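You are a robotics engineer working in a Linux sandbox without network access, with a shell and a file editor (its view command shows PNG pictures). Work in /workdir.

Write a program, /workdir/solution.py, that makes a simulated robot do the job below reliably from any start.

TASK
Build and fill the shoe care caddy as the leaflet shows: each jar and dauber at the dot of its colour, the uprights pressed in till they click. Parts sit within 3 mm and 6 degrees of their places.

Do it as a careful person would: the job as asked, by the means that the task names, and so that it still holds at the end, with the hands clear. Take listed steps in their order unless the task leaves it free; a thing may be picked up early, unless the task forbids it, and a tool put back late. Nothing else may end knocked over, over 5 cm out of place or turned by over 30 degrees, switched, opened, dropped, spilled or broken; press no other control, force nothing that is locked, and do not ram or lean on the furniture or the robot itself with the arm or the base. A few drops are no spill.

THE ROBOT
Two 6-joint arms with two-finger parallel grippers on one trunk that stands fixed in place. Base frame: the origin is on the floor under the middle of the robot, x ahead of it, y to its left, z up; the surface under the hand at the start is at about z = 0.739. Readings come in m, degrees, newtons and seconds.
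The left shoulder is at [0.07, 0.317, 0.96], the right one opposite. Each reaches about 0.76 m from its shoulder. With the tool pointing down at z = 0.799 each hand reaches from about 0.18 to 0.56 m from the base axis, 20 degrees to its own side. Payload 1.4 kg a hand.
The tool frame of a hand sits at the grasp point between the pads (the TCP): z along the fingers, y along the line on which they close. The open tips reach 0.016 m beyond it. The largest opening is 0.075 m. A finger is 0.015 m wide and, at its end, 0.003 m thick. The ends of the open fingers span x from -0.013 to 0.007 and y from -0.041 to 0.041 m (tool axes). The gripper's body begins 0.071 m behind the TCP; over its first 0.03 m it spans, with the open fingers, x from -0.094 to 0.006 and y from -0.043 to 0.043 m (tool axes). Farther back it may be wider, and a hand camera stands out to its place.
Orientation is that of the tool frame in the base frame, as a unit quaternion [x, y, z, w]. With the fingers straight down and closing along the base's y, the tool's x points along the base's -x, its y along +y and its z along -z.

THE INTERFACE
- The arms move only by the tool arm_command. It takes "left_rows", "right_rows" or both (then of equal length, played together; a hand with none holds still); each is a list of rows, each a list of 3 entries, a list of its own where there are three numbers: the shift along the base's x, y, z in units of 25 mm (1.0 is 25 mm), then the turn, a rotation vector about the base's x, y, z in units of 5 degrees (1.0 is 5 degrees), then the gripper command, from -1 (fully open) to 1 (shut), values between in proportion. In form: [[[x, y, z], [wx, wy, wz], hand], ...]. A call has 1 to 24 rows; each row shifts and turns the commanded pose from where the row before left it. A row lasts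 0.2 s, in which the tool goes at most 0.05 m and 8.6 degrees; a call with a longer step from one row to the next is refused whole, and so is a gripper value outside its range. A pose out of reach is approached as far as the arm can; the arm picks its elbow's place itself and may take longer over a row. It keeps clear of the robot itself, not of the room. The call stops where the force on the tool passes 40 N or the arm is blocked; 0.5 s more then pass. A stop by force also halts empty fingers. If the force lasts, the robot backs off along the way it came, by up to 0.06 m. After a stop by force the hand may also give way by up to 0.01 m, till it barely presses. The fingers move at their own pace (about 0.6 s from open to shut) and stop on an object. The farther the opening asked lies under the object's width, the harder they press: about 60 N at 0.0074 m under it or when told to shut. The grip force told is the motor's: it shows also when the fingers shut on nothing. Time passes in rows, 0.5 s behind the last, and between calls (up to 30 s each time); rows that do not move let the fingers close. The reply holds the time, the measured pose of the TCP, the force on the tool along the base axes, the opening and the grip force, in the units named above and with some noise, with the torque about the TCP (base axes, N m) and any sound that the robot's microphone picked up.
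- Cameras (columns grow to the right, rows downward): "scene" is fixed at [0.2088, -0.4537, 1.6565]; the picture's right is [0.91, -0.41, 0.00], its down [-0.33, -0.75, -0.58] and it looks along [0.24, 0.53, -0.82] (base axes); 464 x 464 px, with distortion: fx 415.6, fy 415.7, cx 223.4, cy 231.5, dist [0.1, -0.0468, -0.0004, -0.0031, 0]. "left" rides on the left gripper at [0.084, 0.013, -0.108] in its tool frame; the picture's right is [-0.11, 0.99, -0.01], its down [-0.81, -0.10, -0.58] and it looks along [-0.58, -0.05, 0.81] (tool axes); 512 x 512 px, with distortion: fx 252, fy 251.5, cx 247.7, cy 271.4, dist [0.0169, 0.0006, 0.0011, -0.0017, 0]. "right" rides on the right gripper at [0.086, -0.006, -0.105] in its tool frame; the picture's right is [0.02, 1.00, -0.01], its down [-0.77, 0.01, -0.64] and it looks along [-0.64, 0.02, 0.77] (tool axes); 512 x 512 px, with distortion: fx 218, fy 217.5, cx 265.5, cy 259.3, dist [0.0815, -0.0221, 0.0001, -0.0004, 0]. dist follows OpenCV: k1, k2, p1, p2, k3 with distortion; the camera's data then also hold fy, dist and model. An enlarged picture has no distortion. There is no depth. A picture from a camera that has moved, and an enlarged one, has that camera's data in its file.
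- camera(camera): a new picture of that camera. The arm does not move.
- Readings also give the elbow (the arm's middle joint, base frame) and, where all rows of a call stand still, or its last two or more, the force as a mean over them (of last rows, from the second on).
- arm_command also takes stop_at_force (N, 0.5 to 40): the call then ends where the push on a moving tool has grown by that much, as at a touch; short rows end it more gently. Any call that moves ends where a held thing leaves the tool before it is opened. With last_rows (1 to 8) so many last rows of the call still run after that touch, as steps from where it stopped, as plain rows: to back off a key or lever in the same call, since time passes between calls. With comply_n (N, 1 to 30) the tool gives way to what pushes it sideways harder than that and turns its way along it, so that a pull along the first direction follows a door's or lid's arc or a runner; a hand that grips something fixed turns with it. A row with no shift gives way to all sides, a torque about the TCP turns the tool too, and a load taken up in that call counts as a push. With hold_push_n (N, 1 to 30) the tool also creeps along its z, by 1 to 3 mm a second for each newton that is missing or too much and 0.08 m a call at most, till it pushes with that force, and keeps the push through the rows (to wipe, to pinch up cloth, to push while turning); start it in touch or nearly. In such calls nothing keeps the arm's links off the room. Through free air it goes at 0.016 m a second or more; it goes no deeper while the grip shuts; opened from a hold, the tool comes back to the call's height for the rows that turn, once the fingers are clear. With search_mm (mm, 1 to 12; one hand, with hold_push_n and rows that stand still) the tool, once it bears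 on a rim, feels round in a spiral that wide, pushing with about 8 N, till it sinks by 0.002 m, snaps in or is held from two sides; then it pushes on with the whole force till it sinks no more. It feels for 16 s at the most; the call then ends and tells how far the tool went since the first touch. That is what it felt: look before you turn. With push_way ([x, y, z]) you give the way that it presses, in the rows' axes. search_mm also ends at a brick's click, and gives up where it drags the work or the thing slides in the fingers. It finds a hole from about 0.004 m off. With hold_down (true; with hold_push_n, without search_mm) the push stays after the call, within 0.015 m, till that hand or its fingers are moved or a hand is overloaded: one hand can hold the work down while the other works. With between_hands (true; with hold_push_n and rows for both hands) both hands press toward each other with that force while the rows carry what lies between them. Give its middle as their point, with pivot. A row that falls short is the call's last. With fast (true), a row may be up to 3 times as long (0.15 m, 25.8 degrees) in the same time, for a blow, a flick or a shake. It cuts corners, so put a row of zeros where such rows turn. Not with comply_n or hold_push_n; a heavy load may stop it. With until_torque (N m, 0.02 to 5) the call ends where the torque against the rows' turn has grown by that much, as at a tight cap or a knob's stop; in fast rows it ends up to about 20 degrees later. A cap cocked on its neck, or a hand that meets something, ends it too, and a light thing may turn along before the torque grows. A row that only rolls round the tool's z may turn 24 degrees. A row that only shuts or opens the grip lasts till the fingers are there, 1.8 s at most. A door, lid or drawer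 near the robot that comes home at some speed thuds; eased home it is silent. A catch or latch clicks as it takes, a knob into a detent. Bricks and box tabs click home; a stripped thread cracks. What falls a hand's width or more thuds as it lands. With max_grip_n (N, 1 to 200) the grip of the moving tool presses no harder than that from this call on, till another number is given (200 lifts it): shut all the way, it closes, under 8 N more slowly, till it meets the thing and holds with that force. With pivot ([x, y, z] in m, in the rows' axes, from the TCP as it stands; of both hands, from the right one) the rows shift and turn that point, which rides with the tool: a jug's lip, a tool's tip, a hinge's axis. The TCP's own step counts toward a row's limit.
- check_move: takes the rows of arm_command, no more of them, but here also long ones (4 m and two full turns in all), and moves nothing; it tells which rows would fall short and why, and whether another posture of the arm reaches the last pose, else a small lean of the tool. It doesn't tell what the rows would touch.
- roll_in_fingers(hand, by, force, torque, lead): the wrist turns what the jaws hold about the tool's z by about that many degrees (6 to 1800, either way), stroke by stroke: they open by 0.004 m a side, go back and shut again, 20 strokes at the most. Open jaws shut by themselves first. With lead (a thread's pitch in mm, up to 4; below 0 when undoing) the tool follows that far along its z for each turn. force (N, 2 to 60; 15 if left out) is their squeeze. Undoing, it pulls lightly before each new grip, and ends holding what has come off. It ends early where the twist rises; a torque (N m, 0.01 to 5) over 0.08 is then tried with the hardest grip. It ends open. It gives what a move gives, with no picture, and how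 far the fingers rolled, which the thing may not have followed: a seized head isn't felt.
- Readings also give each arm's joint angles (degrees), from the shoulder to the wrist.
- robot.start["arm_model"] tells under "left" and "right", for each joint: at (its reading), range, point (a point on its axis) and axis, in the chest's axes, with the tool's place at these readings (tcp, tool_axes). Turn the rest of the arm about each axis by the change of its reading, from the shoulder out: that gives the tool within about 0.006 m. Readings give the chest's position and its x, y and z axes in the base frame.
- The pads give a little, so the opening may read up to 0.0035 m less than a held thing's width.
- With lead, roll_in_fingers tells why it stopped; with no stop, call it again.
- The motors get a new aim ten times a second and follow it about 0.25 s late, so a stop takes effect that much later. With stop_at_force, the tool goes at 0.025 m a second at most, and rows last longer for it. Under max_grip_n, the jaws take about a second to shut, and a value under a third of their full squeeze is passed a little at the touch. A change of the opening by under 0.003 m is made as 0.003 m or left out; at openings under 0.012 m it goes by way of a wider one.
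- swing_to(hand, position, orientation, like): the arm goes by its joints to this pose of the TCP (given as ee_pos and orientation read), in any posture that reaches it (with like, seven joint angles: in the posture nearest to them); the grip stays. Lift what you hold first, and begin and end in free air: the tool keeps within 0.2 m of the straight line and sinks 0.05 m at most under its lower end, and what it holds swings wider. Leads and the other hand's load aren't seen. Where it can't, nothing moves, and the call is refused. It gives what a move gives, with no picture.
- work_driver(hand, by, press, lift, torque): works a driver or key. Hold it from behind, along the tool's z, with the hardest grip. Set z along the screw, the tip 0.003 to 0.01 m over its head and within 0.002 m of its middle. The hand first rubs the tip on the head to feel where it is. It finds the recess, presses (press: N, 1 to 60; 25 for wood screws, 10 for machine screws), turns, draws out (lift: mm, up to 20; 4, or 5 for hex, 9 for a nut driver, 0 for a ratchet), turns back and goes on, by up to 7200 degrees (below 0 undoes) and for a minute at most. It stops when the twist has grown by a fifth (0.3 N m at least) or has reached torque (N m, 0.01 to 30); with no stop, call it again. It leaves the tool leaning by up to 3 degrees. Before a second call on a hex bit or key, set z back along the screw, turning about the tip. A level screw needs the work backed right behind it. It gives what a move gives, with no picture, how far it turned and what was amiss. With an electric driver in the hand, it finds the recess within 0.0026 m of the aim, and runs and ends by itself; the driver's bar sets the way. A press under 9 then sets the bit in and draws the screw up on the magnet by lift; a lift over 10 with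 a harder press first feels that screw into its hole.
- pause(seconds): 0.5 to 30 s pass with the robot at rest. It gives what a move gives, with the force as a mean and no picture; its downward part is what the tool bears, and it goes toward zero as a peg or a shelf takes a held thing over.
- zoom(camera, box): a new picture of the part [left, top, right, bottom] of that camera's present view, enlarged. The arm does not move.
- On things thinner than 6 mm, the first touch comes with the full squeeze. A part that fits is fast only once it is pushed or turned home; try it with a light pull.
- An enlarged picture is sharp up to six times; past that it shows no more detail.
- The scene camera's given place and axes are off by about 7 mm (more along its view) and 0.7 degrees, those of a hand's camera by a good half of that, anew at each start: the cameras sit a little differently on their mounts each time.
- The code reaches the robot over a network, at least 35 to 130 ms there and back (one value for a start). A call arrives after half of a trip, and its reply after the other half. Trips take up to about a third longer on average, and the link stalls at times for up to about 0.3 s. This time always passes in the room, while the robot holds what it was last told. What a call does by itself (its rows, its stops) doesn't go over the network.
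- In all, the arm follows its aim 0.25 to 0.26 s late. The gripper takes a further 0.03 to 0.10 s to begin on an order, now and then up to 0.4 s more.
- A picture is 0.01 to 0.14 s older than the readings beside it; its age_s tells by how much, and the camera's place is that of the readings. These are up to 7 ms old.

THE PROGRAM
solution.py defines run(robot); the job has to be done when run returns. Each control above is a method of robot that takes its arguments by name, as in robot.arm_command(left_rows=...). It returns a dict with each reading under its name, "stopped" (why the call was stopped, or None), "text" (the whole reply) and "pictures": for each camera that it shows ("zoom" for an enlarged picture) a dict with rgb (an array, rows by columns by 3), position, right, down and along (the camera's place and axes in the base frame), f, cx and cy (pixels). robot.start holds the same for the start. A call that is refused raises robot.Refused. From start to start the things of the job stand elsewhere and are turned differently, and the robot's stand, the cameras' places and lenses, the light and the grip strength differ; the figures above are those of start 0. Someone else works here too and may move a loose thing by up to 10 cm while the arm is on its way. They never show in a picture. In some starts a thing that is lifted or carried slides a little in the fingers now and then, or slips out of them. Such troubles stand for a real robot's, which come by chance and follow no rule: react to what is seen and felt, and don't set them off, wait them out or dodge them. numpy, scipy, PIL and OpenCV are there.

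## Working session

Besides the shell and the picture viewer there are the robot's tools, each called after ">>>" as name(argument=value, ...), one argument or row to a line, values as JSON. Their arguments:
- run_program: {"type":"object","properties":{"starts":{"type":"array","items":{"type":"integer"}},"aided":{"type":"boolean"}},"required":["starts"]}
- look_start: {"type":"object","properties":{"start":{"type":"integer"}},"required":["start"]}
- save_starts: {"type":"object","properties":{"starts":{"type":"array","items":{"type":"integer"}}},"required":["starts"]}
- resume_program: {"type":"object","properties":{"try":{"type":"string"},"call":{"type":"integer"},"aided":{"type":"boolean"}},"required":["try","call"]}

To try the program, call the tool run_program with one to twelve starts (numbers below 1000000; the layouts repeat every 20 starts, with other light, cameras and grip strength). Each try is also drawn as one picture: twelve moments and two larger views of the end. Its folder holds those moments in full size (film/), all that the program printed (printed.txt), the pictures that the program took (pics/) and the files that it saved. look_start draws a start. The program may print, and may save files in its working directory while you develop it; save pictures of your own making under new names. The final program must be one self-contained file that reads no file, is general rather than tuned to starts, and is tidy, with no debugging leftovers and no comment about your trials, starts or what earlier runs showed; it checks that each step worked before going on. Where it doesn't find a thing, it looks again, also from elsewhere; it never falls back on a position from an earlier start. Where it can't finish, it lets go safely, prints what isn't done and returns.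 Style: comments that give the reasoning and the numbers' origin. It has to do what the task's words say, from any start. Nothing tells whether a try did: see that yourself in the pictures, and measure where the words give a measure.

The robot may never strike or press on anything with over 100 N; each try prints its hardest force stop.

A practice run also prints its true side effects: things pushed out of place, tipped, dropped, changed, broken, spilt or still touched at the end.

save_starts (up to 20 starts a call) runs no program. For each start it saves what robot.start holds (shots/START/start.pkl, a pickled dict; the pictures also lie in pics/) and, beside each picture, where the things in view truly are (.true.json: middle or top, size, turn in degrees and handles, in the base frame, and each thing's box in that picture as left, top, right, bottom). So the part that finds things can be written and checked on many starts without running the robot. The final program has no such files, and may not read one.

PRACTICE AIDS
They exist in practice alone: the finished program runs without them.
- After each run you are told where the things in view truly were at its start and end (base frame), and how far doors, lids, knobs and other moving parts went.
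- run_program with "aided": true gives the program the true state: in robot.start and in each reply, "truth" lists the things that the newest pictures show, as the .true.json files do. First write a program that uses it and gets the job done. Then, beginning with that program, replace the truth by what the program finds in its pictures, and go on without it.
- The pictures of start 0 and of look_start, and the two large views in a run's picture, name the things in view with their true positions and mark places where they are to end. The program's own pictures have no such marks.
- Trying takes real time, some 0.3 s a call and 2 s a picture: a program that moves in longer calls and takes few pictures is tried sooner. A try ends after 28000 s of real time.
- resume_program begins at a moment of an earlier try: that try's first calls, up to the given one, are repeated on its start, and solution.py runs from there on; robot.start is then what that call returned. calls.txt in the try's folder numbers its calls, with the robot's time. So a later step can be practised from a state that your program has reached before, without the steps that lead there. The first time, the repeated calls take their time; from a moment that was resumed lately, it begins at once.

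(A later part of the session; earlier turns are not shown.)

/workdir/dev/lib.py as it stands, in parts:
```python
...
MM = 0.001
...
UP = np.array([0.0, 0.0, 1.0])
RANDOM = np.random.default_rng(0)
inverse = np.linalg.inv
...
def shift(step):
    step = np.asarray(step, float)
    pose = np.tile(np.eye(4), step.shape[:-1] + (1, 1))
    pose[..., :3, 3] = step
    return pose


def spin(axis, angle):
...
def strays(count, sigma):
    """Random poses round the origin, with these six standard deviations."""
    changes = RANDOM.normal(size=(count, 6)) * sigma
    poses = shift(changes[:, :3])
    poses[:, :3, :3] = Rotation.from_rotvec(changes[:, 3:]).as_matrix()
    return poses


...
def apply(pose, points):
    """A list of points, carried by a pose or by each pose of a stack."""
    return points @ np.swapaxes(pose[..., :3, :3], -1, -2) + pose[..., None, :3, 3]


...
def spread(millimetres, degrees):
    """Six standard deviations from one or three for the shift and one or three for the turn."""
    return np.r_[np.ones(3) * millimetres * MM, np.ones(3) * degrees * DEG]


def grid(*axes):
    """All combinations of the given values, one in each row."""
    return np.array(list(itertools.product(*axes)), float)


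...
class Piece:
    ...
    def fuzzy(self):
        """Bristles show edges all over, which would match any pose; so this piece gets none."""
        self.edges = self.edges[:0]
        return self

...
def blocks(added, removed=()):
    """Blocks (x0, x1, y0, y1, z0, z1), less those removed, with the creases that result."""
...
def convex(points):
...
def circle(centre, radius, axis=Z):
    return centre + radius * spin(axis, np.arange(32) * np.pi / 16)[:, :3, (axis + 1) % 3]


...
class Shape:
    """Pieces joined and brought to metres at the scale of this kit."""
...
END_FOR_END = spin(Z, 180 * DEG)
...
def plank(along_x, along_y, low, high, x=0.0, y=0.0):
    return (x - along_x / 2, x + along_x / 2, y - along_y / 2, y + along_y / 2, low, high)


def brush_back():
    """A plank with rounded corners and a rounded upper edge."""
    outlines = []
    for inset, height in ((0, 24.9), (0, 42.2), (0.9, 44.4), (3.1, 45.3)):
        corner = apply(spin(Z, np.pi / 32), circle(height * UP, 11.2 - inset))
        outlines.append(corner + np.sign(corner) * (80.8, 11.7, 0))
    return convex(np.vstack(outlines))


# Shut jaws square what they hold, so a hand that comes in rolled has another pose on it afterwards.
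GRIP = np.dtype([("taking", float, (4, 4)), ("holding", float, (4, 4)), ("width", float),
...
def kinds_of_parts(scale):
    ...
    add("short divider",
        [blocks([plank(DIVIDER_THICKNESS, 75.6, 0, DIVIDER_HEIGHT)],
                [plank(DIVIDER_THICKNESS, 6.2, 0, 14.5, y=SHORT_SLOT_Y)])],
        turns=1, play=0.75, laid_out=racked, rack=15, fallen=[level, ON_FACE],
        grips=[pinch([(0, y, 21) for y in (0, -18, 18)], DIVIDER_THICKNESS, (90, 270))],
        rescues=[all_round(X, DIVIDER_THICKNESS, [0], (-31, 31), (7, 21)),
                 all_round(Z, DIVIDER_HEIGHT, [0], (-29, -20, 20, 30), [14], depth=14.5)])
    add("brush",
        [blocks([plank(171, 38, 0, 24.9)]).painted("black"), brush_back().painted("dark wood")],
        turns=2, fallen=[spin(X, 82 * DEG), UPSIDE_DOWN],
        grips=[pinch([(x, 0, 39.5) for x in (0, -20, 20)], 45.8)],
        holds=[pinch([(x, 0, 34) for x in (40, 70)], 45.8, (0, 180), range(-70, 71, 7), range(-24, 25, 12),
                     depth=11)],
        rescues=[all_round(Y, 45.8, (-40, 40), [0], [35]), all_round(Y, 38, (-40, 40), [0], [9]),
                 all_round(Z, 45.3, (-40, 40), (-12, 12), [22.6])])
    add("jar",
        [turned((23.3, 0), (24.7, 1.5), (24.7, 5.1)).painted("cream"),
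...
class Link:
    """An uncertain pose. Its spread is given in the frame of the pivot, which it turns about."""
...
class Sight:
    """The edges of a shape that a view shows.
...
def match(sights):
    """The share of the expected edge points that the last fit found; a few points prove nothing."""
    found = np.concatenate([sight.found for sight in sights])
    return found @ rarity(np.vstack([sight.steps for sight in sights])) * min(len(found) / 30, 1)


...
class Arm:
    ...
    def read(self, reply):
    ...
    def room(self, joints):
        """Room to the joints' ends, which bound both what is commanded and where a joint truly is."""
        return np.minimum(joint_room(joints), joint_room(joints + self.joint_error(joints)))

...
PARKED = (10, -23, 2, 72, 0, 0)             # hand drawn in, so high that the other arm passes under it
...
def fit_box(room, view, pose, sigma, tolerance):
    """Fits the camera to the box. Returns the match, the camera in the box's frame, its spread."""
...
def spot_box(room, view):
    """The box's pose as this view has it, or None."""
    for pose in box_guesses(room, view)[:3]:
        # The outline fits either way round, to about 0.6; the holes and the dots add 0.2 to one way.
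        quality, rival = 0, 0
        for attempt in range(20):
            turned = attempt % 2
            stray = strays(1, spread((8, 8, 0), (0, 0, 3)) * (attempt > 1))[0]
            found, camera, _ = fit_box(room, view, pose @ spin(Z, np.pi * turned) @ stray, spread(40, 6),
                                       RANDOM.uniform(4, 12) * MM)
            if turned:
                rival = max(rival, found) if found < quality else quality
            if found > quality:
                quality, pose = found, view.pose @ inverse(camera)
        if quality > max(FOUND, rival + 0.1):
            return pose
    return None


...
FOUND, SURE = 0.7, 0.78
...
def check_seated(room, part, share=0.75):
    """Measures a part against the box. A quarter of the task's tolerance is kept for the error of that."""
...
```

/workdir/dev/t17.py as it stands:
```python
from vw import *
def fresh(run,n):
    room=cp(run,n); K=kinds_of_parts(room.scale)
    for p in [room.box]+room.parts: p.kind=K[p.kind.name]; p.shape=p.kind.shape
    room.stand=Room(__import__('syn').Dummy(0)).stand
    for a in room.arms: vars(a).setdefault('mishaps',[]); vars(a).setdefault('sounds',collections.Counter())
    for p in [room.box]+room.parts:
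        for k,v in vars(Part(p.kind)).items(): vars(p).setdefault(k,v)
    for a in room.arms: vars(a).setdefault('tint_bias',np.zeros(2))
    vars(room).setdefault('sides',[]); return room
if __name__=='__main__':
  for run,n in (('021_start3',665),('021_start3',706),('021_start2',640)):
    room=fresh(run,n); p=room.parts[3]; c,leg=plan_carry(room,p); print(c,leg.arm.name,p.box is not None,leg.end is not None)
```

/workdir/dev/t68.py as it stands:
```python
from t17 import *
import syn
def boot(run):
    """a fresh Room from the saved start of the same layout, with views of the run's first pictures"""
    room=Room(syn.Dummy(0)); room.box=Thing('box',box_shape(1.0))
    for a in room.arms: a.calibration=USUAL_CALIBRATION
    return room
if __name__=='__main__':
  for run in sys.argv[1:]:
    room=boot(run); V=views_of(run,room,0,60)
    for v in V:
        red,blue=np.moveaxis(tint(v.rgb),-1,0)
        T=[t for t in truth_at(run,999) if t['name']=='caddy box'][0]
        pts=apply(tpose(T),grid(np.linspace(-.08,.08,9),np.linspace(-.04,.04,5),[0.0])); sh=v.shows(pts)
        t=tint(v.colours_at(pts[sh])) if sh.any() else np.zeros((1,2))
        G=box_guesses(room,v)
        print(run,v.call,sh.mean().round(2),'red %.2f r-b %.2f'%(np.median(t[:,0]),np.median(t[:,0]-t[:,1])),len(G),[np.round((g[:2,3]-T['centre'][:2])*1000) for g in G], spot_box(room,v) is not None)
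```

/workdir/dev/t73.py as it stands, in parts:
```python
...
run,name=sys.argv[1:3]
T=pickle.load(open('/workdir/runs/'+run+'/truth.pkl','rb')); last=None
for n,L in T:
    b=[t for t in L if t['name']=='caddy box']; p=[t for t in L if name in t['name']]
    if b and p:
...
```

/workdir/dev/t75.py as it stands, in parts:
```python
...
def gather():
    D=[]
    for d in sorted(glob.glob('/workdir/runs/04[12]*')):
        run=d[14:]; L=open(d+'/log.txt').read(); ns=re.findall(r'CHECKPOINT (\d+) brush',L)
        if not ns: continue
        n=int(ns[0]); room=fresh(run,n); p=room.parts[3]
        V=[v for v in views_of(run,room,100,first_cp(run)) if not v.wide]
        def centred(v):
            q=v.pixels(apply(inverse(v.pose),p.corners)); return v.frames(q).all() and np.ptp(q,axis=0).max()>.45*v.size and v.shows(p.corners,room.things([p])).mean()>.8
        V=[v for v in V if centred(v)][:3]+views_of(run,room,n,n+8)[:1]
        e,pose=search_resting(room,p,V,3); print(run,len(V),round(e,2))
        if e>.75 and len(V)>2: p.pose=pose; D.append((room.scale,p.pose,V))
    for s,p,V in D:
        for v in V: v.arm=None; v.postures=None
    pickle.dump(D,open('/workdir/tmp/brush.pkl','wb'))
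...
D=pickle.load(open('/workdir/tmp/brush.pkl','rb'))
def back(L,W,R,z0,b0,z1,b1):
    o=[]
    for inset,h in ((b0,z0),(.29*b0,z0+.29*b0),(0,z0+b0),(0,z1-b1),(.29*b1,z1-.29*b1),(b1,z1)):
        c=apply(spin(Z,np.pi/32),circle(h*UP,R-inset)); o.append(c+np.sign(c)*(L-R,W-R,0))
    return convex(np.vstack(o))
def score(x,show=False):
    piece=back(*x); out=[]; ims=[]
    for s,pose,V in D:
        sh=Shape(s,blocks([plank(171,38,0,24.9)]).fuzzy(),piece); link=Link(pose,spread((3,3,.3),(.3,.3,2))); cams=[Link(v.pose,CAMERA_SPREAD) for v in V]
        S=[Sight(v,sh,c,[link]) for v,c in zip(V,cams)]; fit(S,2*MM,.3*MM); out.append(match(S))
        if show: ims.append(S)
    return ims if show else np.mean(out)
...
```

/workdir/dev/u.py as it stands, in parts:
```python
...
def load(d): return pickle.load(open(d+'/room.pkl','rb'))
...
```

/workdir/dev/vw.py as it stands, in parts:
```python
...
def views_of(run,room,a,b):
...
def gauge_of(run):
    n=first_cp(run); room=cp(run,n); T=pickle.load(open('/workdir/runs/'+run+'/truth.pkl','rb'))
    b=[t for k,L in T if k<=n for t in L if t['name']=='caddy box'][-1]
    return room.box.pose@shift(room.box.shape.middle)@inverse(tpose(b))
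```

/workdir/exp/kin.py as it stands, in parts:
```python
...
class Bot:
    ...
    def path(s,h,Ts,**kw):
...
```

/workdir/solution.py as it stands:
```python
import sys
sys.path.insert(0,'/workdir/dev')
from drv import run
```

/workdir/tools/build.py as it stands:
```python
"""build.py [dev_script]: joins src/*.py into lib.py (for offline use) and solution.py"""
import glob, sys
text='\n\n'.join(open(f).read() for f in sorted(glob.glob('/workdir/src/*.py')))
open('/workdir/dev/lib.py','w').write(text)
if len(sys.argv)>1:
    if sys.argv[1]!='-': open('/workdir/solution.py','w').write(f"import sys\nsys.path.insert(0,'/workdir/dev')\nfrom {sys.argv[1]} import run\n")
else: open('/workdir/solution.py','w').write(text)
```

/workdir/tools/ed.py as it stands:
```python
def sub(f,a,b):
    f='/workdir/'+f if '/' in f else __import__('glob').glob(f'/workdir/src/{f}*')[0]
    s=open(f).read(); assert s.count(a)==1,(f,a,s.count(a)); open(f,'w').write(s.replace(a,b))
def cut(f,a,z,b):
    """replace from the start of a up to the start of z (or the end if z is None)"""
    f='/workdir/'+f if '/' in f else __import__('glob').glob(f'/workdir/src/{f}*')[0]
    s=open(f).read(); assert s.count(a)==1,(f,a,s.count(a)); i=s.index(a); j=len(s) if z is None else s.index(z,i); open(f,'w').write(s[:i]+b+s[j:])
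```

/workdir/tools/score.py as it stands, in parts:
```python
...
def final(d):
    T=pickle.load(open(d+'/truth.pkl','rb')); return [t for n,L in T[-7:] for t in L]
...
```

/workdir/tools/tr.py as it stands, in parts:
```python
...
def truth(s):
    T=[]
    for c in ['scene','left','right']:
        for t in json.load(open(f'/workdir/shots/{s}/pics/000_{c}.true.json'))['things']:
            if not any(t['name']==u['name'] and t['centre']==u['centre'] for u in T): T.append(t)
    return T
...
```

View /workdir/tmp/a.png

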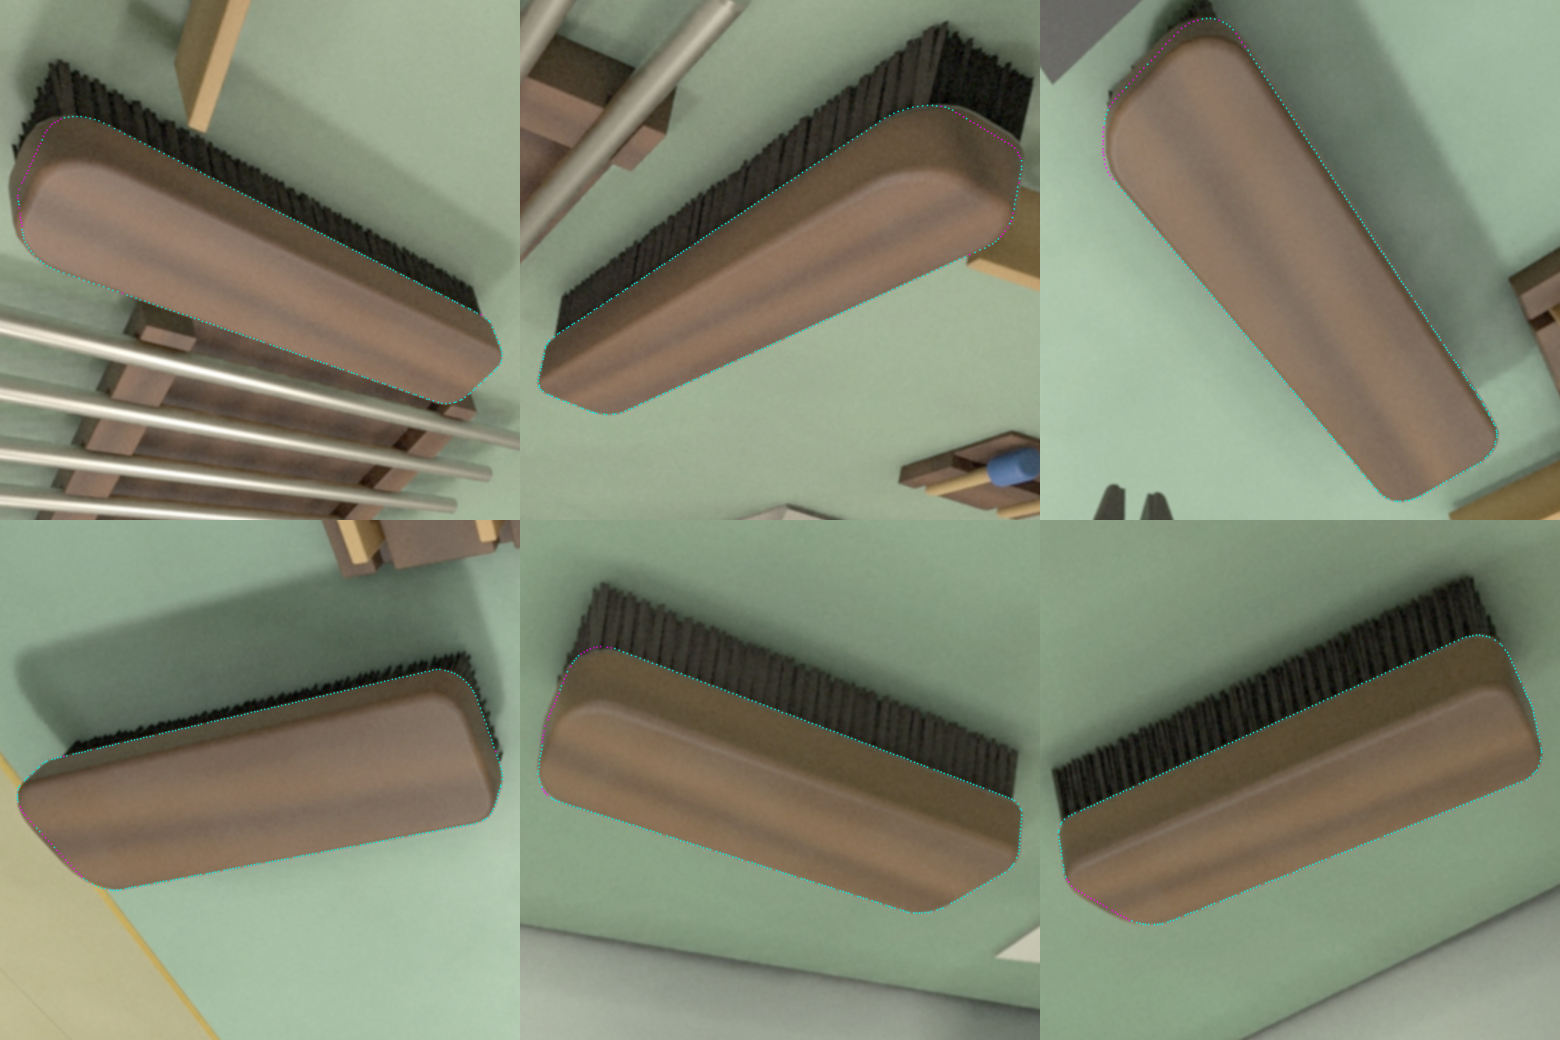

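```bash
cd /workdir/dev && cat > t77.py <<'E'
import t75
from t75 import *
ALL=list(D)
for item in ALL:
    t75.D[:]=[item]
    Ls=np.arange(88,96.1,.5); R=[max(score([L,22.9,r,23.5,3,45.3,3.35]) for r in (10,12,14)) for L in Ls]
    x=np.array([Ls[np.argmax(R)],22.9,12,23.5,3,45.3,3.35]); best=score(x)
    for step in (1,.5,.25):
        for i in (2,0,1,3,4,6):
            for sg in (1,-1):
                while True:
                    y=x.copy(); y[i]+=sg*step
                    if y[4]<.05 or y[6]<.05: break
                    v=score(y)
                    if v<=best: break
                    x,best=y,v
    print(round(item[0],3),x,round(best,2))
E
time python t77.py
```

```text
0.962 [91.   22.9  11.75 23.5   3.   45.3   3.35] 0.88
1.071 [93.   22.9  14.5  23.5   3.   45.3   3.35] 0.86
1.003 [91.   22.9  12.   22.5   2.5  45.3   4.35] 0.92
1.062 [91.   22.9  12.25 23.5   3.   45.3   3.85] 0.91
0.996 [91.25 22.9  12.   23.25  2.5  45.3   3.35] 0.86
0.937 [91.5  22.9  12.   23.5   3.   45.3   3.35] 0.88
0.988 [91.   22.9  12.   23.    3.25 45.3   3.35] 0.89
1.015 [91.5  22.9  12.   23.5   2.   45.3   3.85] 0.92
0.958 [90.5  22.9  11.5  23.5   3.   45.3   2.85] 0.87
1.078 [89.  22.9 11.  24.   3.  45.3  3.6] 0.85
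1.019 [92.25 22.9  14.5  23.75  3.5  45.3   2.6 ] 0.91
0.985 [91.   22.9  11.75 22.75  3.   45.3   3.6 ] 0.91
1.022 [91.   22.9  12.   23.5   2.75 45.3   3.85] 0.95
1.044 [91.25 22.9  12.   23.    3.5  45.3   3.85] 0.92
1.059 [92.   22.9  15.75 23.5   3.   45.3   3.35] 0.92
1.026 [92.   22.9  14.25 24.    2.5  45.3   3.35] 0.88
1.078 [91.  22.9 12.  23.5  3.  45.3  3.1] 0.88
real	0m30.173s
user	0m30.286s
sys	0m0.076s
```

```bash
cd /workdir/dev && cat > t77.py <<'E'
import t75
from t75 import *
def one(item,x):
    s,pose,V=item; sh=Shape(s,blocks([plank(171,38,0,24.9)]).fuzzy(),back(*x)); out=[]
    for dx in (-1.5,0,1.5):
        link=Link(pose@shift((dx*MM,0,0)),spread((3,3,.3),(.3,.3,2))); cams=[Link(v.pose,CAMERA_SPREAD) for v in V]
        S=[Sight(v,sh,c,[link]) for v,c in zip(V,cams)]; fit(S,1.5*MM,.3*MM); out.append(match(S))
    return max(out)
for item in D:
    item=(item[0],item[1],item[2][:2])
    G=grid(np.arange(90,94.1,.5),np.arange(10,18.1,1)); R=np.array([one(item,[L,22.9,r,23.5,3,45.3,3.35]) for L,r in G]); o=np.argsort(-R)[:3]
    print(round(item[0],3),*[f'{G[i]} {R[i]:.2f}' for i in o])
E
time python t77.py
```

```text
0.962 [91. 12.] 0.88 [91.5 12. ] 0.88 [90.5 12. ] 0.88
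1.071 [93. 16.] 0.88 [93.5 16. ] 0.87 [94. 16.] 0.87
1.003 [91. 12.] 0.90 [91.5 12. ] 0.89 [91.5 13. ] 0.89
1.062 [91. 12.] 0.90 [91.5 12. ] 0.88 [91. 11.] 0.87
0.996 [91. 12.] 0.86 [91.5 13. ] 0.85 [91. 13.] 0.85
0.937 [91.5 12. ] 0.88 [91. 12.] 0.87 [92. 13.] 0.86
0.988 [91. 12.] 0.88 [90.5 12. ] 0.88 [90. 11.] 0.87
1.015 [91.5 12. ] 0.91 [91. 12.] 0.90 [91.5 13. ] 0.89
0.958 [90.5 12. ] 0.86 [90. 11.] 0.86 [90. 12.] 0.86
1.078 [90.5 11. ] 0.83 [90. 12.] 0.83 [90. 11.] 0.82
1.019 [92. 16.] 0.90 [92.5 15. ] 0.89 [92.5 14. ] 0.89
0.985 [91. 12.] 0.90 [90.5 12. ] 0.90 [90.5 11. ] 0.89
1.022 [91. 12.] 0.93 [91. 11.] 0.92 [90.5 12. ] 0.92
1.044 [91.5 12. ] 0.90 [91. 12.] 0.90 [91. 11.] 0.89
1.059 [92. 16.] 0.91 [92.5 16. ] 0.91 [91.5 16. ] 0.90
1.026 [92.5 15. ] 0.88 [92. 14.] 0.88 [92.5 16. ] 0.87
1.078 [91. 12.] 0.88 [91.5 12. ] 0.86 [90.5 12. ] 0.86
real	0m59.799s
user	0m59.886s
sys	0m0.084s
```

```bash
cd /workdir/dev && cat > t78.py <<'E'
"""seat checks of the brush replayed, old and new model, against the truth"""
from t17 import *
from t75 import back
old=lib.brush_back; E={0:[],1:[]}
for d in sorted(glob.glob('/workdir/runs/04[12]*')):
    run=d[14:]; L=open(d+'/log.txt').read(); m=re.findall(r'CHECKPOINT (\d+) \w+ jar',L)
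    if not m: continue
    n=int(m[0]); line=run
    T=pickle.load(open(d+'/truth.pkl','rb')); D={t['name']:t for k,Ls in T if k<=n for t in Ls}
    for k,model in enumerate((old,lambda: back(91.7,22.9,13.8,23.5,3,45.3,3.4))):
        lib.brush_back=model; room=fresh(run,n); p=room.parts[3]; V={v.arm:v for v in views_of(run,room,n-2,n-1)}
        for a in room.arms: a.look_at=lambda *x,a=a: V[a]
        import io,contextlib
        with contextlib.redirect_stdout(io.StringIO()) as o: check_seated(room,p)
        G=gauge_of(run); b=[v for q,v in D.items() if 'brush' in q][0]
        true=(room.box.pose[:3,:3].T@(np.subtract(b['centre'],D['caddy box']['centre'])))[:2]*1000
        e=p.local[:2,3]*1000-true; E[k].append(e); line+='   '+o.getvalue().split()[1]+' '+str(e.round(1))
    print(line)
for k in E: print(np.mean(E[k],0),np.std(E[k],0))
E
python t78.py
```

```text
Traceback (most recent call last):
  File "/workdir/dev/t78.py", line 14, in <module>
    with contextlib.redirect_stdout(io.StringIO()) as o: check_seated(room,p)
                                                         ~~~~~~~~~~~~^^^^^^^^
  File "/workdir/dev/lib.py", line 2787, in check_seated
    watch = Watch(room, part.corners, part.mates)
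  File "/workdir/dev/lib.py", line 2516, in __init__
    self.views = {arm: arm.look_at(points, 0.035) for arm in room.arms}
                       ~~~~~~~~~~~^^^^^^^^^^^^^^^
  File "/workdir/dev/t78.py", line 12, in <lambda>
    for a in room.arms: a.look_at=lambda *x,a=a: V[a]
                                                 ~^^^
KeyError: <lib.Arm object at 0x7f273d6791d0>
```

```bash
cd /workdir/dev && sed -i 's/views_of(run,room,n-2,n-1)/views_of(run,room,n-1,n)/' t78.py && python t78.py
```

```text
041_start63   0.72 [-0.8 -0.6]   0.79 [-0.6 -0.5]
041_start64   0.82 [0.2 1.4]   0.86 [1.  1.3]
041_start68   0.84 [ 0.9 -0.9]   0.84 [ 0.5 -0.9]
041_start70   0.79 [-0.1  0.8]   0.85 [0.1 0.8]
041_start71   0.83 [ 0.1 -0.4]   0.85 [ 0.3 -0.3]
041_start73   0.73 [ 0.3 -0.5]   0.79 [-0.4 -0. ]
041_start74   0.8 [0.4 1. ]   0.87 [-0.1  0.7]
041_start75   0.87 [0.1 0.2]   0.88 [-0.3  0.5]
041_start85   0.82 [-0.  -0.3]   0.79 [-0.6 -0.5]
042_start66   0.85 [0.2 0.5]   0.85 [0.5 0.6]
042_start67   0.83 [ 0.5 -0.1]   0.83 [ 1.2 -0.1]
042_start77   0.73 [-0.1 -0.9]   0.81 [ 0.6 -0.6]
042_start78   0.83 [-0.  0.]   0.83 [-0.2 -0.3]
042_start79   0.79 [-1.7 -0.3]   0.79 [-0.8 -0.2]
042_start80   0.8 [0.3 1. ]   0.84 [0.8 0.9]
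042_start82   0.78 [ 3.2 -0. ]   0.9 [ 1.3 -0.2]
042_start92   0.8 [ 0.8 -0.7]   0.81 [ 1.3 -0.9]
[0.24 0.01] [0.94 0.69]
[0.26 0.02] [0.68 0.63]
```

```bash
cd /workdir && cat > tmp/e.py <<'E'
import sys; sys.path.insert(0,'tools')
from ed import *
cut('25','def brush_back():','# Shut jaws square','''def brush_back():
    """A plank with rounded edges. Its corners come with radii of 12 to 16 mm, so it gets the mean."""
    outlines = []
    for inset, height in ((3, 23.5), (0.9, 24.4), (0, 26.5), (0, 41.9), (1, 44.3), (3.4, 45.3)):
        corner = apply(spin(Z, np.pi / 32), circle(height * UP, 13.8 - inset))
        outlines.append(corner + np.sign(corner) * (77.9, 9.1, 0))
    return convex(np.vstack(outlines))


''')
sub('25','plank(171, 38, 0, 24.9)','plank(171, 38, 0, 24)')
sub('55','''        quality, rival = 0, 0
        for attempt in range(20):
            turned = attempt % 2
            stray = strays(1, spread((8, 8, 0), (0, 0, 3)) * (attempt > 1))[0]
            found, camera, _ = fit_box(room, view, pose @ spin(Z, np.pi * turned) @ stray, spread(40, 6),
                                       RANDOM.uniform(4, 12) * MM)
            if turned:
                rival = max(rival, found) if found < quality else quality
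            if found > quality:
                quality, pose = found, view.pose @ inverse(camera)
        if quality > max(FOUND, rival + 0.1):
            return pose
''','''        ways, matches = (np.eye(4), END_FOR_END), np.zeros(2)
        for attempt, way in itertools.product(range(10), range(2)):
            start = pose @ ways[way] @ strays(1, spread((8, 8, 0), (0, 0, 3)) * (attempt > 0))[0]
            edges, camera, _ = fit_box(room, view, start, spread(40, 6), RANDOM.uniform(4, 12) * MM)
            if edges > matches.max():
                pose = view.pose @ inverse(camera) @ ways[way]
            matches[way] = max(matches[way], edges)
        if matches.max() > max(FOUND, matches.min() + 0.1):
            return pose @ ways[matches.argmax()]
''')
E
python tmp/e.py; python tools/build.py drv
cd dev; python t68.py 041_start63 | cut -c1-40,200- | head -5; cat cfg.txt
```

```text
041_start63 6 1.0 red 0.30 r-b 0.96 7 [ase
041_start63 7 1.0 red 0.30 r-b 0.97 7 [a
041_start63 8 0.0 red 0.00 r-b 0.00 12 [ray([ 164., -581.]), array([ 110., -275.]), array([416., -53.]), array([ 428., -275.]), array([ 170., -557.])] False
041_start63 9 1.0 red 0.30 r-b 0.97 5 [a
041_start63 12 1.0 red 0.33 r-b 1.02 12 , -77.]), array([-16., -65.]), array([-46.,  13.]), array([-4., 25.]), array([26., 25.])] True
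dict()
```

>>> run_program(
  starts=[69,76,92,81],
  aided=true,
)

```text
start 69: the program ran to its end; ended at 1716 s after 1177 calls; force stops 0; side effects: none; picture: runs/043_start69/film.png
truly, at the start (base frame, m): caddy box middle [0.448, -0.066, 0.753], turned 64.0 degrees; long divider middle [0.391, -0.319, 0.749], turned -80.0 degrees; short divider middle [0.291, -0.336, 0.754], turned -170.0 degrees; short divider middle [0.331, -0.329, 0.754], turned -170.0 degrees; shine brush middle [0.409, -0.479, 0.757], turned 0.0 degrees; handle bar middle [0.638, -0.042, 0.742], turned -112.0 degrees; black cream jar middle [0.732, 0.191, 0.757], turned -19.0 degrees; black cream dauber middle [0.467, 0.155, 0.789], turned 165.0 degrees; brown cream jar middle [0.546, 0.349, 0.757], turned 71.0 degrees; brown cream dauber middle [0.497, 0.203, 0.789], turned -105.0 degrees; red cream jar middle [0.368, 0.306, 0.757], turned 70.0 degrees; red cream dauber middle [0.527, 0.25, 0.789], turned 151.0 degrees; peg middle [0.539, -0.35, 0.747], turned -137.0 degrees; peg middle [0.502, -0.386, 0.747], turned -137.0 degrees; upright middle [0.577, 0.206, 0.816], turned 58.0 degrees; upright middle [0.528, 0.129, 0.816], turned 58.0 degrees
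truly, at the end (base frame, m): caddy box middle [0.355, -0.007, 0.753], turned 33.0 degrees; long divider middle [0.359, -0.015, 0.757], turned 33.0 degrees; short divider middle [0.404, -0.021, 0.757], turned 33.0 degrees; short divider middle [0.346, -0.058, 0.757], turned 33.0 degrees; shine brush middle [0.341, 0.014, 0.765], turned 33.0 degrees; handle bar middle [0.359, -0.014, 0.868], turned -147.0 degrees; black cream jar middle [0.32, -0.079, 0.765], turned -76.0 degrees; black cream dauber middle [0.259, 0.013, 0.792], turned -42.0 degrees; brown cream jar middle [0.378, -0.042, 0.765], turned -2.0 degrees; brown cream dauber middle [0.317, 0.05, 0.792], turned 124.0 degrees; red cream jar middle [0.435, -0.005, 0.765], turned 44.0 degrees; red cream dauber middle [0.375, 0.088, 0.792], turned 109.0 degrees; peg middle [0.465, 0.048, 0.881], turned 29.0 degrees; peg middle [0.26, -0.087, 0.88], turned 33.0 degrees; upright middle [0.256, -0.081, 0.819], turned 33.0 degrees; upright middle [0.462, 0.053, 0.819], turned 33.0 degrees

start 76: the program ran to its end; ended at 2059 s after 1322 calls; force stops 0; side effects: none; picture: runs/043_start76/film.png
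truly, at the start (base frame, m): caddy box middle [0.447, -0.04, 0.753], turned 170.0 degrees; long divider middle [0.417, -0.296, 0.749], turned -102.0 degrees; short divider middle [0.31, -0.271, 0.754], turned 172.0 degrees; short divider middle [0.351, -0.277, 0.754], turned 172.0 degrees; shine brush middle [0.345, -0.48, 0.757], turned -20.0 degrees; handle bar middle [0.641, 0.014, 0.742], turned 80.0 degrees; black cream jar middle [0.464, 0.345, 0.757], turned -105.0 degrees; black cream dauber middle [0.497, 0.236, 0.79], turned -73.0 degrees; brown cream jar middle [0.682, 0.308, 0.757], turned 111.0 degrees; brown cream dauber middle [0.466, 0.188, 0.79], turned -24.0 degrees; red cream jar middle [0.772, 0.238, 0.757], turned -126.0 degrees; red cream dauber middle [0.434, 0.141, 0.79], turned -13.0 degrees; peg middle [0.691, -0.332, 0.746], turned -118.0 degrees; peg middle [0.667, -0.377, 0.746], turned -118.0 degrees; upright middle [0.548, 0.19, 0.817], turned 56.0 degrees; upright middle [0.496, 0.112, 0.817], turned 56.0 degrees
truly, at the end (base frame, m): caddy box middle [0.445, -0.039, 0.753], turned 170.0 degrees; long divider middle [0.447, -0.03, 0.757], turned 170.0 degrees; short divider middle [0.417, 0.005, 0.757], turned 170.0 degrees; short divider middle [0.486, -0.006, 0.757], turned 171.0 degrees; shine brush middle [0.441, -0.064, 0.766], turned -9.0 degrees; handle bar middle [0.447, -0.031, 0.87], turned -10.0 degrees; black cream jar middle [0.522, -0.008, 0.766], turned -159.0 degrees; black cream dauber middle [0.502, -0.12, 0.793], turned -52.0 degrees; brown cream jar middle [0.451, 0.003, 0.766], turned 56.0 degrees; brown cream dauber middle [0.433, -0.109, 0.793], turned -138.0 degrees; red cream jar middle [0.383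, 0.016, 0.766], turned -178.0 degrees; red cream dauber middle [0.364, -0.097, 0.793], turned 112.0 degrees; peg middle [0.324, -0.001, 0.883], turned 170.0 degrees; peg middle [0.571, -0.044, 0.883], turned 173.0 degrees; upright middle [0.57, -0.052, 0.82], turned -9.0 degrees; upright middle [0.323, -0.01, 0.82], turned -10.0 degrees

start 92: the program ran to its end; ended at 1933 s after 1304 calls; force stops 0; side effects: none; picture: runs/043_start92/film.png
truly, at the start (base frame, m): caddy box middle [0.457, -0.274, 0.755], turned -134.0 degrees; long divider middle [0.26, -0.445, 0.756], turned -127.0 degrees; short divider middle [0.186, -0.4, 0.756], turned 143.0 degrees; short divider middle [0.22, -0.426, 0.756], turned 143.0 degrees; shine brush middle [0.197, -0.588, 0.76], turned -17.0 degrees; handle bar middle [0.256, -0.149, 0.745], turned 59.0 degrees; black cream jar middle [0.526, 0.207, 0.76], turned 47.0 degrees; black cream dauber middle [0.426, 0.167, 0.794], turned 1.0 degrees; brown cream jar middle [0.724, -0.167, 0.76], turned 73.0 degrees; brown cream dauber middle [0.397, 0.115, 0.794], turned 99.0 degrees; red cream jar middle [0.749, 0.071, 0.76], turned -175.0 degrees; red cream dauber middle [0.368, 0.063, 0.794], turned 132.0 degrees; peg middle [0.37, -0.471, 0.748], turned -119.0 degrees; peg middle [0.345, -0.515, 0.748], turned -119.0 degrees; upright middle [0.482, 0.123, 0.822], turned -121.0 degrees; upright middle [0.435, 0.039, 0.822], turned 61.0 degrees
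truly, at the end (base frame, m): caddy box middle [0.457, -0.274, 0.755], turned -134.0 degrees; long divider middle [0.451, -0.268, 0.76], turned 46.0 degrees; short divider middle [0.454, -0.219, 0.76], turned -134.0 degrees; short divider middle [0.403, -0.272, 0.76], turned -134.0 degrees; shine brush middle [0.476, -0.293, 0.769], turned 46.0 degrees; handle bar middle [0.451, -0.268, 0.877], turned 46.0 degrees; black cream jar middle [0.476, -0.191, 0.769], turned 2.0 degrees; black cream dauber middle [0.56, -0.273, 0.797], turned -58.0 degrees; brown cream jar middle [0.425, -0.244, 0.769], turned 59.0 degrees; brown cream dauber middle [0.51, -0.325, 0.797], turned 40.0 degrees; red cream jar middle [0.374, -0.295, 0.769], turned 83.0 degrees; red cream dauber middle [0.459, -0.376, 0.797], turned -120.0 degrees; peg middle [0.536, -0.169, 0.89], turned -134.0 degrees; peg middle [0.355, -0.356, 0.89], turned -133.0 degrees; upright middle [0.36, -0.361, 0.825], turned 46.0 degrees; upright middle [0.542, -0.175, 0.825], turned 46.0 degrees

start 81: the program ran to its end; ended at 2096 s after 1331 calls; force stops 0; side effects: none; picture: runs/043_start81/film.png
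truly, at the start (base frame, m): caddy box middle [0.427, 0.195, 0.759], turned -11.0 degrees; long divider middle [0.418, -0.138, 0.76], turned -128.0 degrees; short divider middle [0.355, -0.089, 0.76], turned 142.0 degrees; short divider middle [0.387, -0.114, 0.76], turned -39.0 degrees; shine brush middle [0.38, -0.285, 0.763], turned 9.0 degrees; handle bar middle [0.626, 0.277, 0.749], turned 81.0 degrees; black cream jar middle [0.558, 0.591, 0.763], turned -75.0 degrees; black cream dauber middle [0.453, 0.395, 0.795], turned -53.0 degrees; brown cream jar middle [0.61, 0.493, 0.763], turned -37.0 degrees; brown cream dauber middle [0.436, 0.446, 0.795], turned -169.0 degrees; red cream jar middle [0.364, 0.578, 0.763], turned -92.0 degrees; red cream dauber middle [0.469, 0.343, 0.795], turned -106.0 degrees; peg middle [0.635, -0.059, 0.753], turned -86.0 degrees; peg middle [0.639, -0.108, 0.753], turned -86.0 degrees; upright middle [0.5, 0.457, 0.82], turned 108.0 degrees; upright middle [0.527, 0.372, 0.82], turned -73.0 degrees
truly, at the end (base frame, m): caddy box middle [0.327, 0.064, 0.759], turned 35.0 degrees; long divider middle [0.331, 0.057, 0.763], turned -146.0 degrees; short divider middle [0.32, 0.015, 0.763], turned 35.0 degrees; short divider middle [0.375, 0.053, 0.763], turned 35.0 degrees; shine brush middle [0.312, 0.085, 0.771], turned 35.0 degrees; handle bar middle [0.331, 0.057, 0.871], turned 35.0 degrees; black cream jar middle [0.295, -0.008, 0.771], turned 167.0 degrees; black cream dauber middle [0.234, 0.082, 0.798], turned -18.0 degrees; brown cream jar middle [0.35, 0.031, 0.771], turned -154.0 degrees; brown cream dauber middle [0.289, 0.119, 0.798], turned 119.0 degrees; red cream jar middle [0.404, 0.068, 0.771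], turned -162.0 degrees; red cream dauber middle [0.344, 0.158, 0.798], turned 48.0 degrees; peg middle [0.237, -0.016, 0.883], turned 34.0 degrees; peg middle [0.433, 0.121, 0.883], turned 29.0 degrees; upright middle [0.233, -0.01, 0.823], turned 35.0 degrees; upright middle [0.43, 0.126, 0.823], turned -145.0 degrees
```

```bash
cd /workdir && tools/L 043
```

```text
043_start69 ................|391br R1.7 (LAST LOOK 0.43 [-11.4 8.7 1.1 0.1 0.1 -0.4]) {brush is not where it was.} (br46) .|468ja L5.6 |931ba R4.4 {!! 969 heard: pop, pop} {!! 1012 heard: pop} |1092pe R2.2 (SEATED 0.96 [ 0.5 -0.6 -1.6 -2.4 -1.6 -0.]) {The caddy is built and filled.}
lo1.3 br0.6 ba0.5 sh1.0 up0.4 pe1.9 sh1.0 up1.1 pe1.8!t17,y-4 ja1.0 da1.2 ja0.8 da1.4 ja1.0 da0.9
043_start76 ...............|199di R1.0 (SEATED 0.83 [-0.2 1.7 0.2 2.7 0.1 -0.1]) |424br R1.8 (LAST LOOK 0.19 [ 2.1 -3.0.1 -0.-0.0.]) {brush is not where it was.} (br30) .|589ja L6.3 .|986ba Linf .|1003ba R5.8 .|1015ba R2.3 {!! 1075 heard: pop, pop} |1082pe R9.9via .|1115pe R3.5 {!! 1156 heard: pop} |1175pe R9.2via {Trouble: something holds the right hand back.} |1216pe R9.5via .|1244pe L2.1 (SEATED 0.95 [ 0.8 0.5 1.6 0.6 -2.6 0.]) {The caddy is built and filled.}
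lo1.0 br0.6 ba0.6 sh1.1 up0.9 pe2.1 sh0.3 up1.2 pe1.6 ja1.3 da0.8 ja1.4 da0.8 ja1.0 da0.9
043_start81 ................|224di R1.0 (SEATED 0.86 [ 0.4 1.5 0.2 2.2 0.1 -0.1]) |432br R2.1 (SEATED 0.81 [-0.8 1.7 0.9 0.9 0.1 0.1]) |476ja L8.7via .|544ja L2.7 (LAST LOOK 0.12 [-6.5 15.8 -0.1 0.0.0.1]) {brown jar is not where it was.} (brja2) .|591ja L5.2 .|919up L0.9 (SEATED 0.84 [-0.2 -1.6 0.5 -0.7 -0.0.3]) |1055ba L4.7 (ba39) {bar is not where it was left.} (ba14) .|1228pe R3.2 {!! 1276 heard: pop} {!! 1282 heard: pop} {The caddy is built and filled.}
lo0.8 br1.3 ba0.9 sh0.9 up1.4 pe1.3 sh0.6 up0.6 pe1.3!t34,y-6 ja0.8 da1.3 ja0.6 da0.7 ja1.5 da1.1
043_start92 ...............|258di R9.5via .|345di R5.4via .|437br R1.4 {!! 452 row 3 (right hand): the held thing left the tool; the com} {right arm was stopped: row 3 (right hand): the held thing left t} .|537ja Linf .|611ja R4.1 |673ja Linf {HANDOVER [inf inf]} .|706ja Linf .|1095ba R1.5 {!! 1158 heard: pop, pop} |1223pe R1.9 {The caddy is built and filled.}
lo1.0 br0.9 ba0.8 sh1.6 up1.0 pe1.1 sh1.1 up0.8 pe1.4 ja0.6 da0.5 ja0.9 da0.4 ja1.0 da1.1
```

```bash
cd /workdir && tools/L 043_start81 1228 1300 | cut -c1-120; tools/L 043_start69 1092 1160 | cut -c1-120; cat tools/score.py; for r in 033 041 042; do tools/L $r | grep -o "pe[0-9.]*![^ ]*" | tr '\n' ' '; done
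```

```text
CHECKPOINT 1228 peg cpu 363
PLAN 3.2 right False
LAST LOOK 1.0 [ 0.7 -3.2 0.7 0. -0.1 -4. ]
GRASP 14.3 15.8
 1250 off -2.2 3.2 53.5 rot 0.4 0.3 -0.0 push 0 0 0 m 97 95 72 86 97 -
 1256 off 1.3 -0.6 37.3 rot 0.1 -0.1 0.0 push -8 2 2 m 98 94 79 87 94 -
 1263 off -0.8 -0.4 33.8 rot -0.2 -0.2 -0.0 push -7 3 3 m 97 95 77 86 95 -
 1266 off -0.9 -0.6 33.0 rot -0.2 0.4 0.0 push 0 1 -4 m 97 95 78 87 94 -
 1269 off -0.5 0.6 28.2 rot 0.1 0.1 -0.0 push 0 -0 0 m 97 95 81 88 94 76
 1272 off 0.7 -0.1 25.2 rot -0.1 -0.0 -0.0 push -1 -0 -2 m 96 92 81 88 95 92
 1275 off 0.2 0.4 22.7 rot -0.2 -0.4 -0.0 push 0 -1 -3 m 96 93 81 88 94 93
!! 1276 heard: pop
 1278 off 0.8 0.3 14.6 rot 0.6 0.1 -0.0 push -1 -1 -1 m 97 92 80 89 94 92
!! 1279 heard: snap
 1281 off -0.3 -0.1 10.2 rot 0.1 0.6 -0.0 push -1 -1 -1 m 94 87 81 95 95 92
!! 1282 heard: pop
 1284 off -0.8 -0.2 8.7 rot -0.2 0.7 0.0 push -1 -0 -4 m 96 87 78 96 95 94
 1287 off -0.3 -0.1 3.4 rot -0.1 -0.2 -0.0 push -1 0 -4 m 95 88 80 94 96 90
 1290 off -0.2 0.3 -1.9 rot 0.2 -0.4 0.0 push 0 -0 -2 m 98 80 85 91 97 87
SEATED 0.91 [ 0.2 -0.4 -1.3 -2.8 -1. -0. ]
LAST LOOK 0.96 [-0.8 -0.8 0.8 0.1 -0.2 -0.1]
GRASP 15.0 15.5
CHECKPOINT 1092 peg cpu 308
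PLAN 2.2 right False
LAST LOOK 1.0 [-0.4 -1.4 1.4 -0.3 -0.3 -0.3]
GRASP 14.8 16.3
 1113 off -1.2 0.9 52.7 rot 0.0 -0.5 0.0 push 0 0 0 m 94 90 88 86 94 -
 1116 off 0.3 1.5 37.4 rot 0.4 -0.0 0.0 push -0 -1 -0 m 94 96 85 87 93 -
 1125 off -0.5 -0.1 35.2 rot 0.4 0.4 -0.0 push -6 3 -0 m 85 95 82 89 94 20
 1128 off -0.4 1.2 31.4 rot -0.1 0.1 0.0 push 1 -1 -1 m 89 96 78 90 93 88
 1131 off 0.8 -0.0 27.5 rot -0.3 0.1 0.0 push 0 -1 -2 m 95 96 81 88 92 89
 1134 off 0.2 -0.1 23.3 rot -0.1 0.3 0.0 push -0 -1 -3 m 93 96 80 89 91 84
 1137 off 0.1 0.4 17.3 rot -0.0 0.0 0.0 push -0 -2 -2 m 97 96 80 91 92 86
 1140 off -0.1 -0.6 11.4 rot -0.0 -0.0 -0.0 push -1 -1 -1 m 97 95 78 92 92 91
 1143 off 0.3 -0.2 5.4 rot 0.2 -0.7 0.0 push 0 -1 -0 m 98 90 81 91 94 90
 1146 off -0.7 0.3 3.4 rot 0.2 -0.1 0.0 push 1 -1 -4 m 98 93 84 90 92 90
 1149 off -0.1 0.3 -2.6 rot 0.0 0.0 -0.0 push 1 -1 -1 m 98 86 86 92 92 94
SEATED 0.96 [ 0.5 -0.6 -1.6 -2.4 -1.6 -0. ]
SEATED 0.87 [-0. -0.6 0.5 -0.3 0. 0. ]
SEATED 0.87 [-0.9 0.4 0.5 -0.3 0.1 0. ]
SEATED 0.9 [-1.2 -0.4 0.6 -0.2 0.1 0. ]
SEATED 0.83 [-0.3 0.1 0.9 0.4 0.2 0.1]
The caddy is built and filled.
"""score.py run...: true end errors in the box frame (aided drv runs)"""
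import pickle,sys,glob,numpy as np
def goals():
    G=[('long divider',0,-8,21.7),('brush',0,24.8,30.3),('bar',0,-8,130.5)]
    for s in(-1,1): G+=[('short divider',s*33.7,-37.2,21.7),('upright',s*121,-8,83.1),('peg',s*121,-14.65,144.3)]
    for x in(-67.45,0,67.45): G+=[('jar',x,-41.1,30.5),('dauber',x,67.9,57)]
    return G
def errors(things):
    b=[t for t in things if t['name']=='caddy box'][-1]; s=b['size'][0]/277.5*1000; a=np.radians(b['yaw']); out=[]
    P=np.array([t['centre'] for t in things])*1000-np.array(b['centre'])*1000+(0,0,18*s)
    P=P@np.array([[np.cos(a),-np.sin(a),0],[np.sin(a),np.cos(a),0],[0,0,1]])
    for n,*g in goals():
        c=[(np.linalg.norm(p-np.multiply(g,s)),*(p-np.multiply(g,s)),t['tilt'],0 if n in('jar','dauber') else (t['yaw']-b['yaw']+90)%180-90) for p,t in zip(P,things) if t['name'].endswith(n)]
        out.append((n,*(min(c) if c else [np.nan]*6)))
    return out
def final(d):
    T=pickle.load(open(d+'/truth.pkl','rb')); return [t for n,L in T[-7:] for t in L]
if __name__=='__main__':
    for d in sorted(x for a in sys.argv[1:] for x in glob.glob('/workdir/runs/'+a+'*')):
        print(d[14:],*['%s%.1f'%(n[:2],e)+('!t%d,y%d'%(t,y) if max(t*(n!='peg'),abs(y))>3 else '') for n,e,_,_,_,t,y in errors(final(d)) if e<30])
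```

```bash
cd /workdir && python - <<'E'
import pickle
for run,a,b,x in (('043_start81',1230,1340,.43),('043_start69',1094,1160,.46)):
    T=pickle.load(open(f'/workdir/runs/{run}/truth.pkl','rb')); last=None
    for n,L in T:
        if a<=n<=b:
            for t in L:
                if t['name']=='peg' and t['centre'][0]>.4 and (t['yaw'],t['tilt'])!=last:
                    last=(t['yaw'],t['tilt']); print(n,t['yaw'],t['tilt'],end=' | ')
    print(); print({k:v for k,v in [t for t in L if t['name']=='peg'][0].items()} if any(t['name']=='peg' for t in L) else [t for n,L in T[-9:] for t in L if t['name']=='peg'][-1])
E
tools/P 043_start81 1 1 w1295
```

```text
1230 -90.0 11 | 1240 -89.0 11 | 1244 -90.0 11 | 1245 -8.0 18 | 1246 34.0 26 | 1248 35.0 26 | 1251 34.0 26 | 1252 34.0 27 | 1253 34.0 26 | 1258 35.0 26 | 1259 34.0 26 | 1276 35.0 26 | 1279 34.0 26 | 1292 34.0 22 | 1293 29.0 34 | 1304 29.0 33 | 1305 29.0 34 | 
{'name': 'peg', 'centre': [0.237, -0.016, 0.883], 'size': [0.016, 0.056, 0.016], 'yaw': 34.0, 'tilt': 12, 'foot_top_z': [0.873, 0.894]}
1094 -137.0 0 | 1102 -137.0 2 | 1103 -137.0 1 | 1105 -137.0 2 | 1107 -49.0 2 | 1108 32.0 13 | 1110 33.0 13 | 1117 33.0 14 | 1125 33.0 13 | 1151 33.0 12 | 1152 29.0 17 | 
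{'name': 'peg', 'centre': [0.465, 0.048, 0.881], 'size': [0.016, 0.058, 0.016], 'yaw': 29.0, 'tilt': 17, 'foot_top_z': [0.869, 0.892]}
```

View /workdir/tmp/a.png

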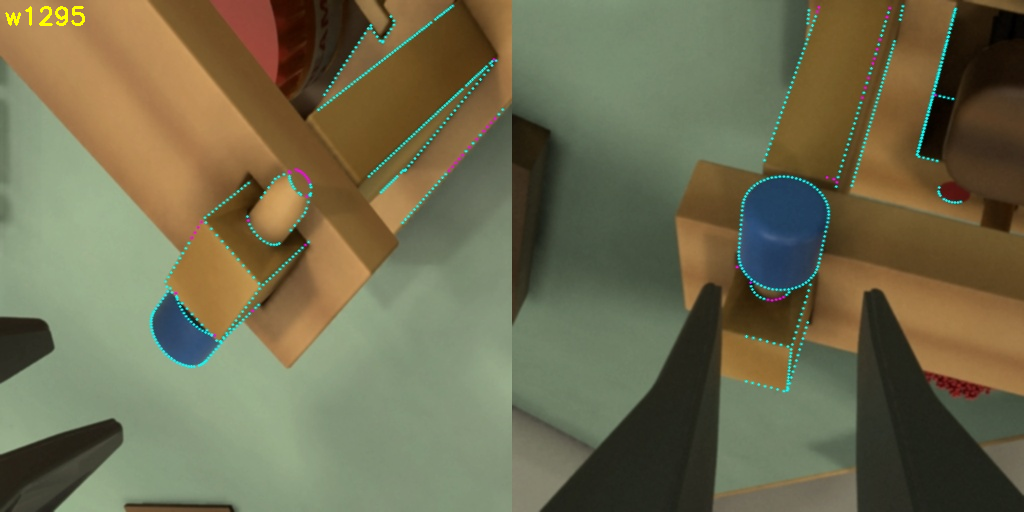

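```bash
cd /workdir && cat > tmp/pegs.py <<'E'
import pickle,glob,numpy as np,sys
sys.path.insert(0,'/workdir/tools'); from score import final
R=[]
for d in sorted(glob.glob('/workdir/runs/0[34]*')):
    try: F=final(d)
    except Exception: continue
    b=[t for t in F if t['name']=='caddy box']
    P={tuple(np.round(t['centre'][:2],1)):t for t in F if t['name']=='peg' and t['centre'][2]>.85}
    for t in P.values():
        s=b[-1]['size'][0]/.2775; r=np.radians(t['tilt']); h=(t['foot_top_z'][1]-t['foot_top_z'][0])*1000
        R.append((t['tilt'],(t['yaw']-b[-1]['yaw']+90)%180-90,round(np.degrees((h-16*s*(abs(np.cos(r))+abs(np.sin(r))))/(56.7*s)),1)))
R.sort(); print(*['t%d y%d s%.1f;'%r for r in R]); print(np.mean([r[2] for r in R if r[0]>8]))
E
python tmp/pegs.py
```

```text
t3 y-1 s1.8; t3 y0 s1.8; t3 y0 s1.8; t3 y0 s2.1; t3 y0 s2.5; t3 y0 s2.7; t3 y0 s2.7; t3 y0 s3.0; t4 y0 s2.6; t4 y1 s2.4; t5 y-1 s2.2; t5 y-1 s3.4; t6 y0 s3.0; t8 y0 s2.7; t8 y0 s3.9; t9 y-1 s3.7; t10 y-1 s3.8; t11 y-2 s3.1; t11 y-1 s3.8; t11 y0 s2.6; t11 y0 s3.4; t11 y1 s3.2; t11 y1 s3.3; t11 y1 s3.3; t11 y1 s3.6; t11 y1 s3.9; t12 y-2 s2.4; t12 y-2 s3.4; t12 y-1 s2.2; t12 y-1 s2.6; t12 y-1 s3.3; t12 y-1 s3.3; t12 y-1 s3.5; t12 y-1 s3.6; t12 y-1 s3.6; t12 y-1 s3.6; t12 y0 s3.3; t12 y1 s2.4; t12 y1 s2.9; t12 y1 s2.9; t12 y1 s3.2; t12 y1 s3.4; t12 y1 s3.6; t12 y1 s3.6; t12 y1 s3.6; t12 y2 s3.5; t12 y3 s3.5; t14 y-3 s3.0; t16 y2 s2.9; t17 y-4 s2.6; t18 y-2 s3.2; t19 y-3 s3.1; t21 y-3 s3.0; t25 y-1 s2.6; t28 y-2 s2.4; t33 y-3 s4.2; t34 y-6 s3.0; t34 y-6 s3.0; t34 y-4 s3.0; t34 y-4 s3.8; t34 y-3 s3.0; t34 y-3 s3.9; t34 y-1 s3.3; t34 y2 s3.0; t34 y3 s4.3; t34 y5 s3.1; t43 y3 s3.4; t44 y-6 s3.2; t101 y-17 s3.7;
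3.255555555555556
```

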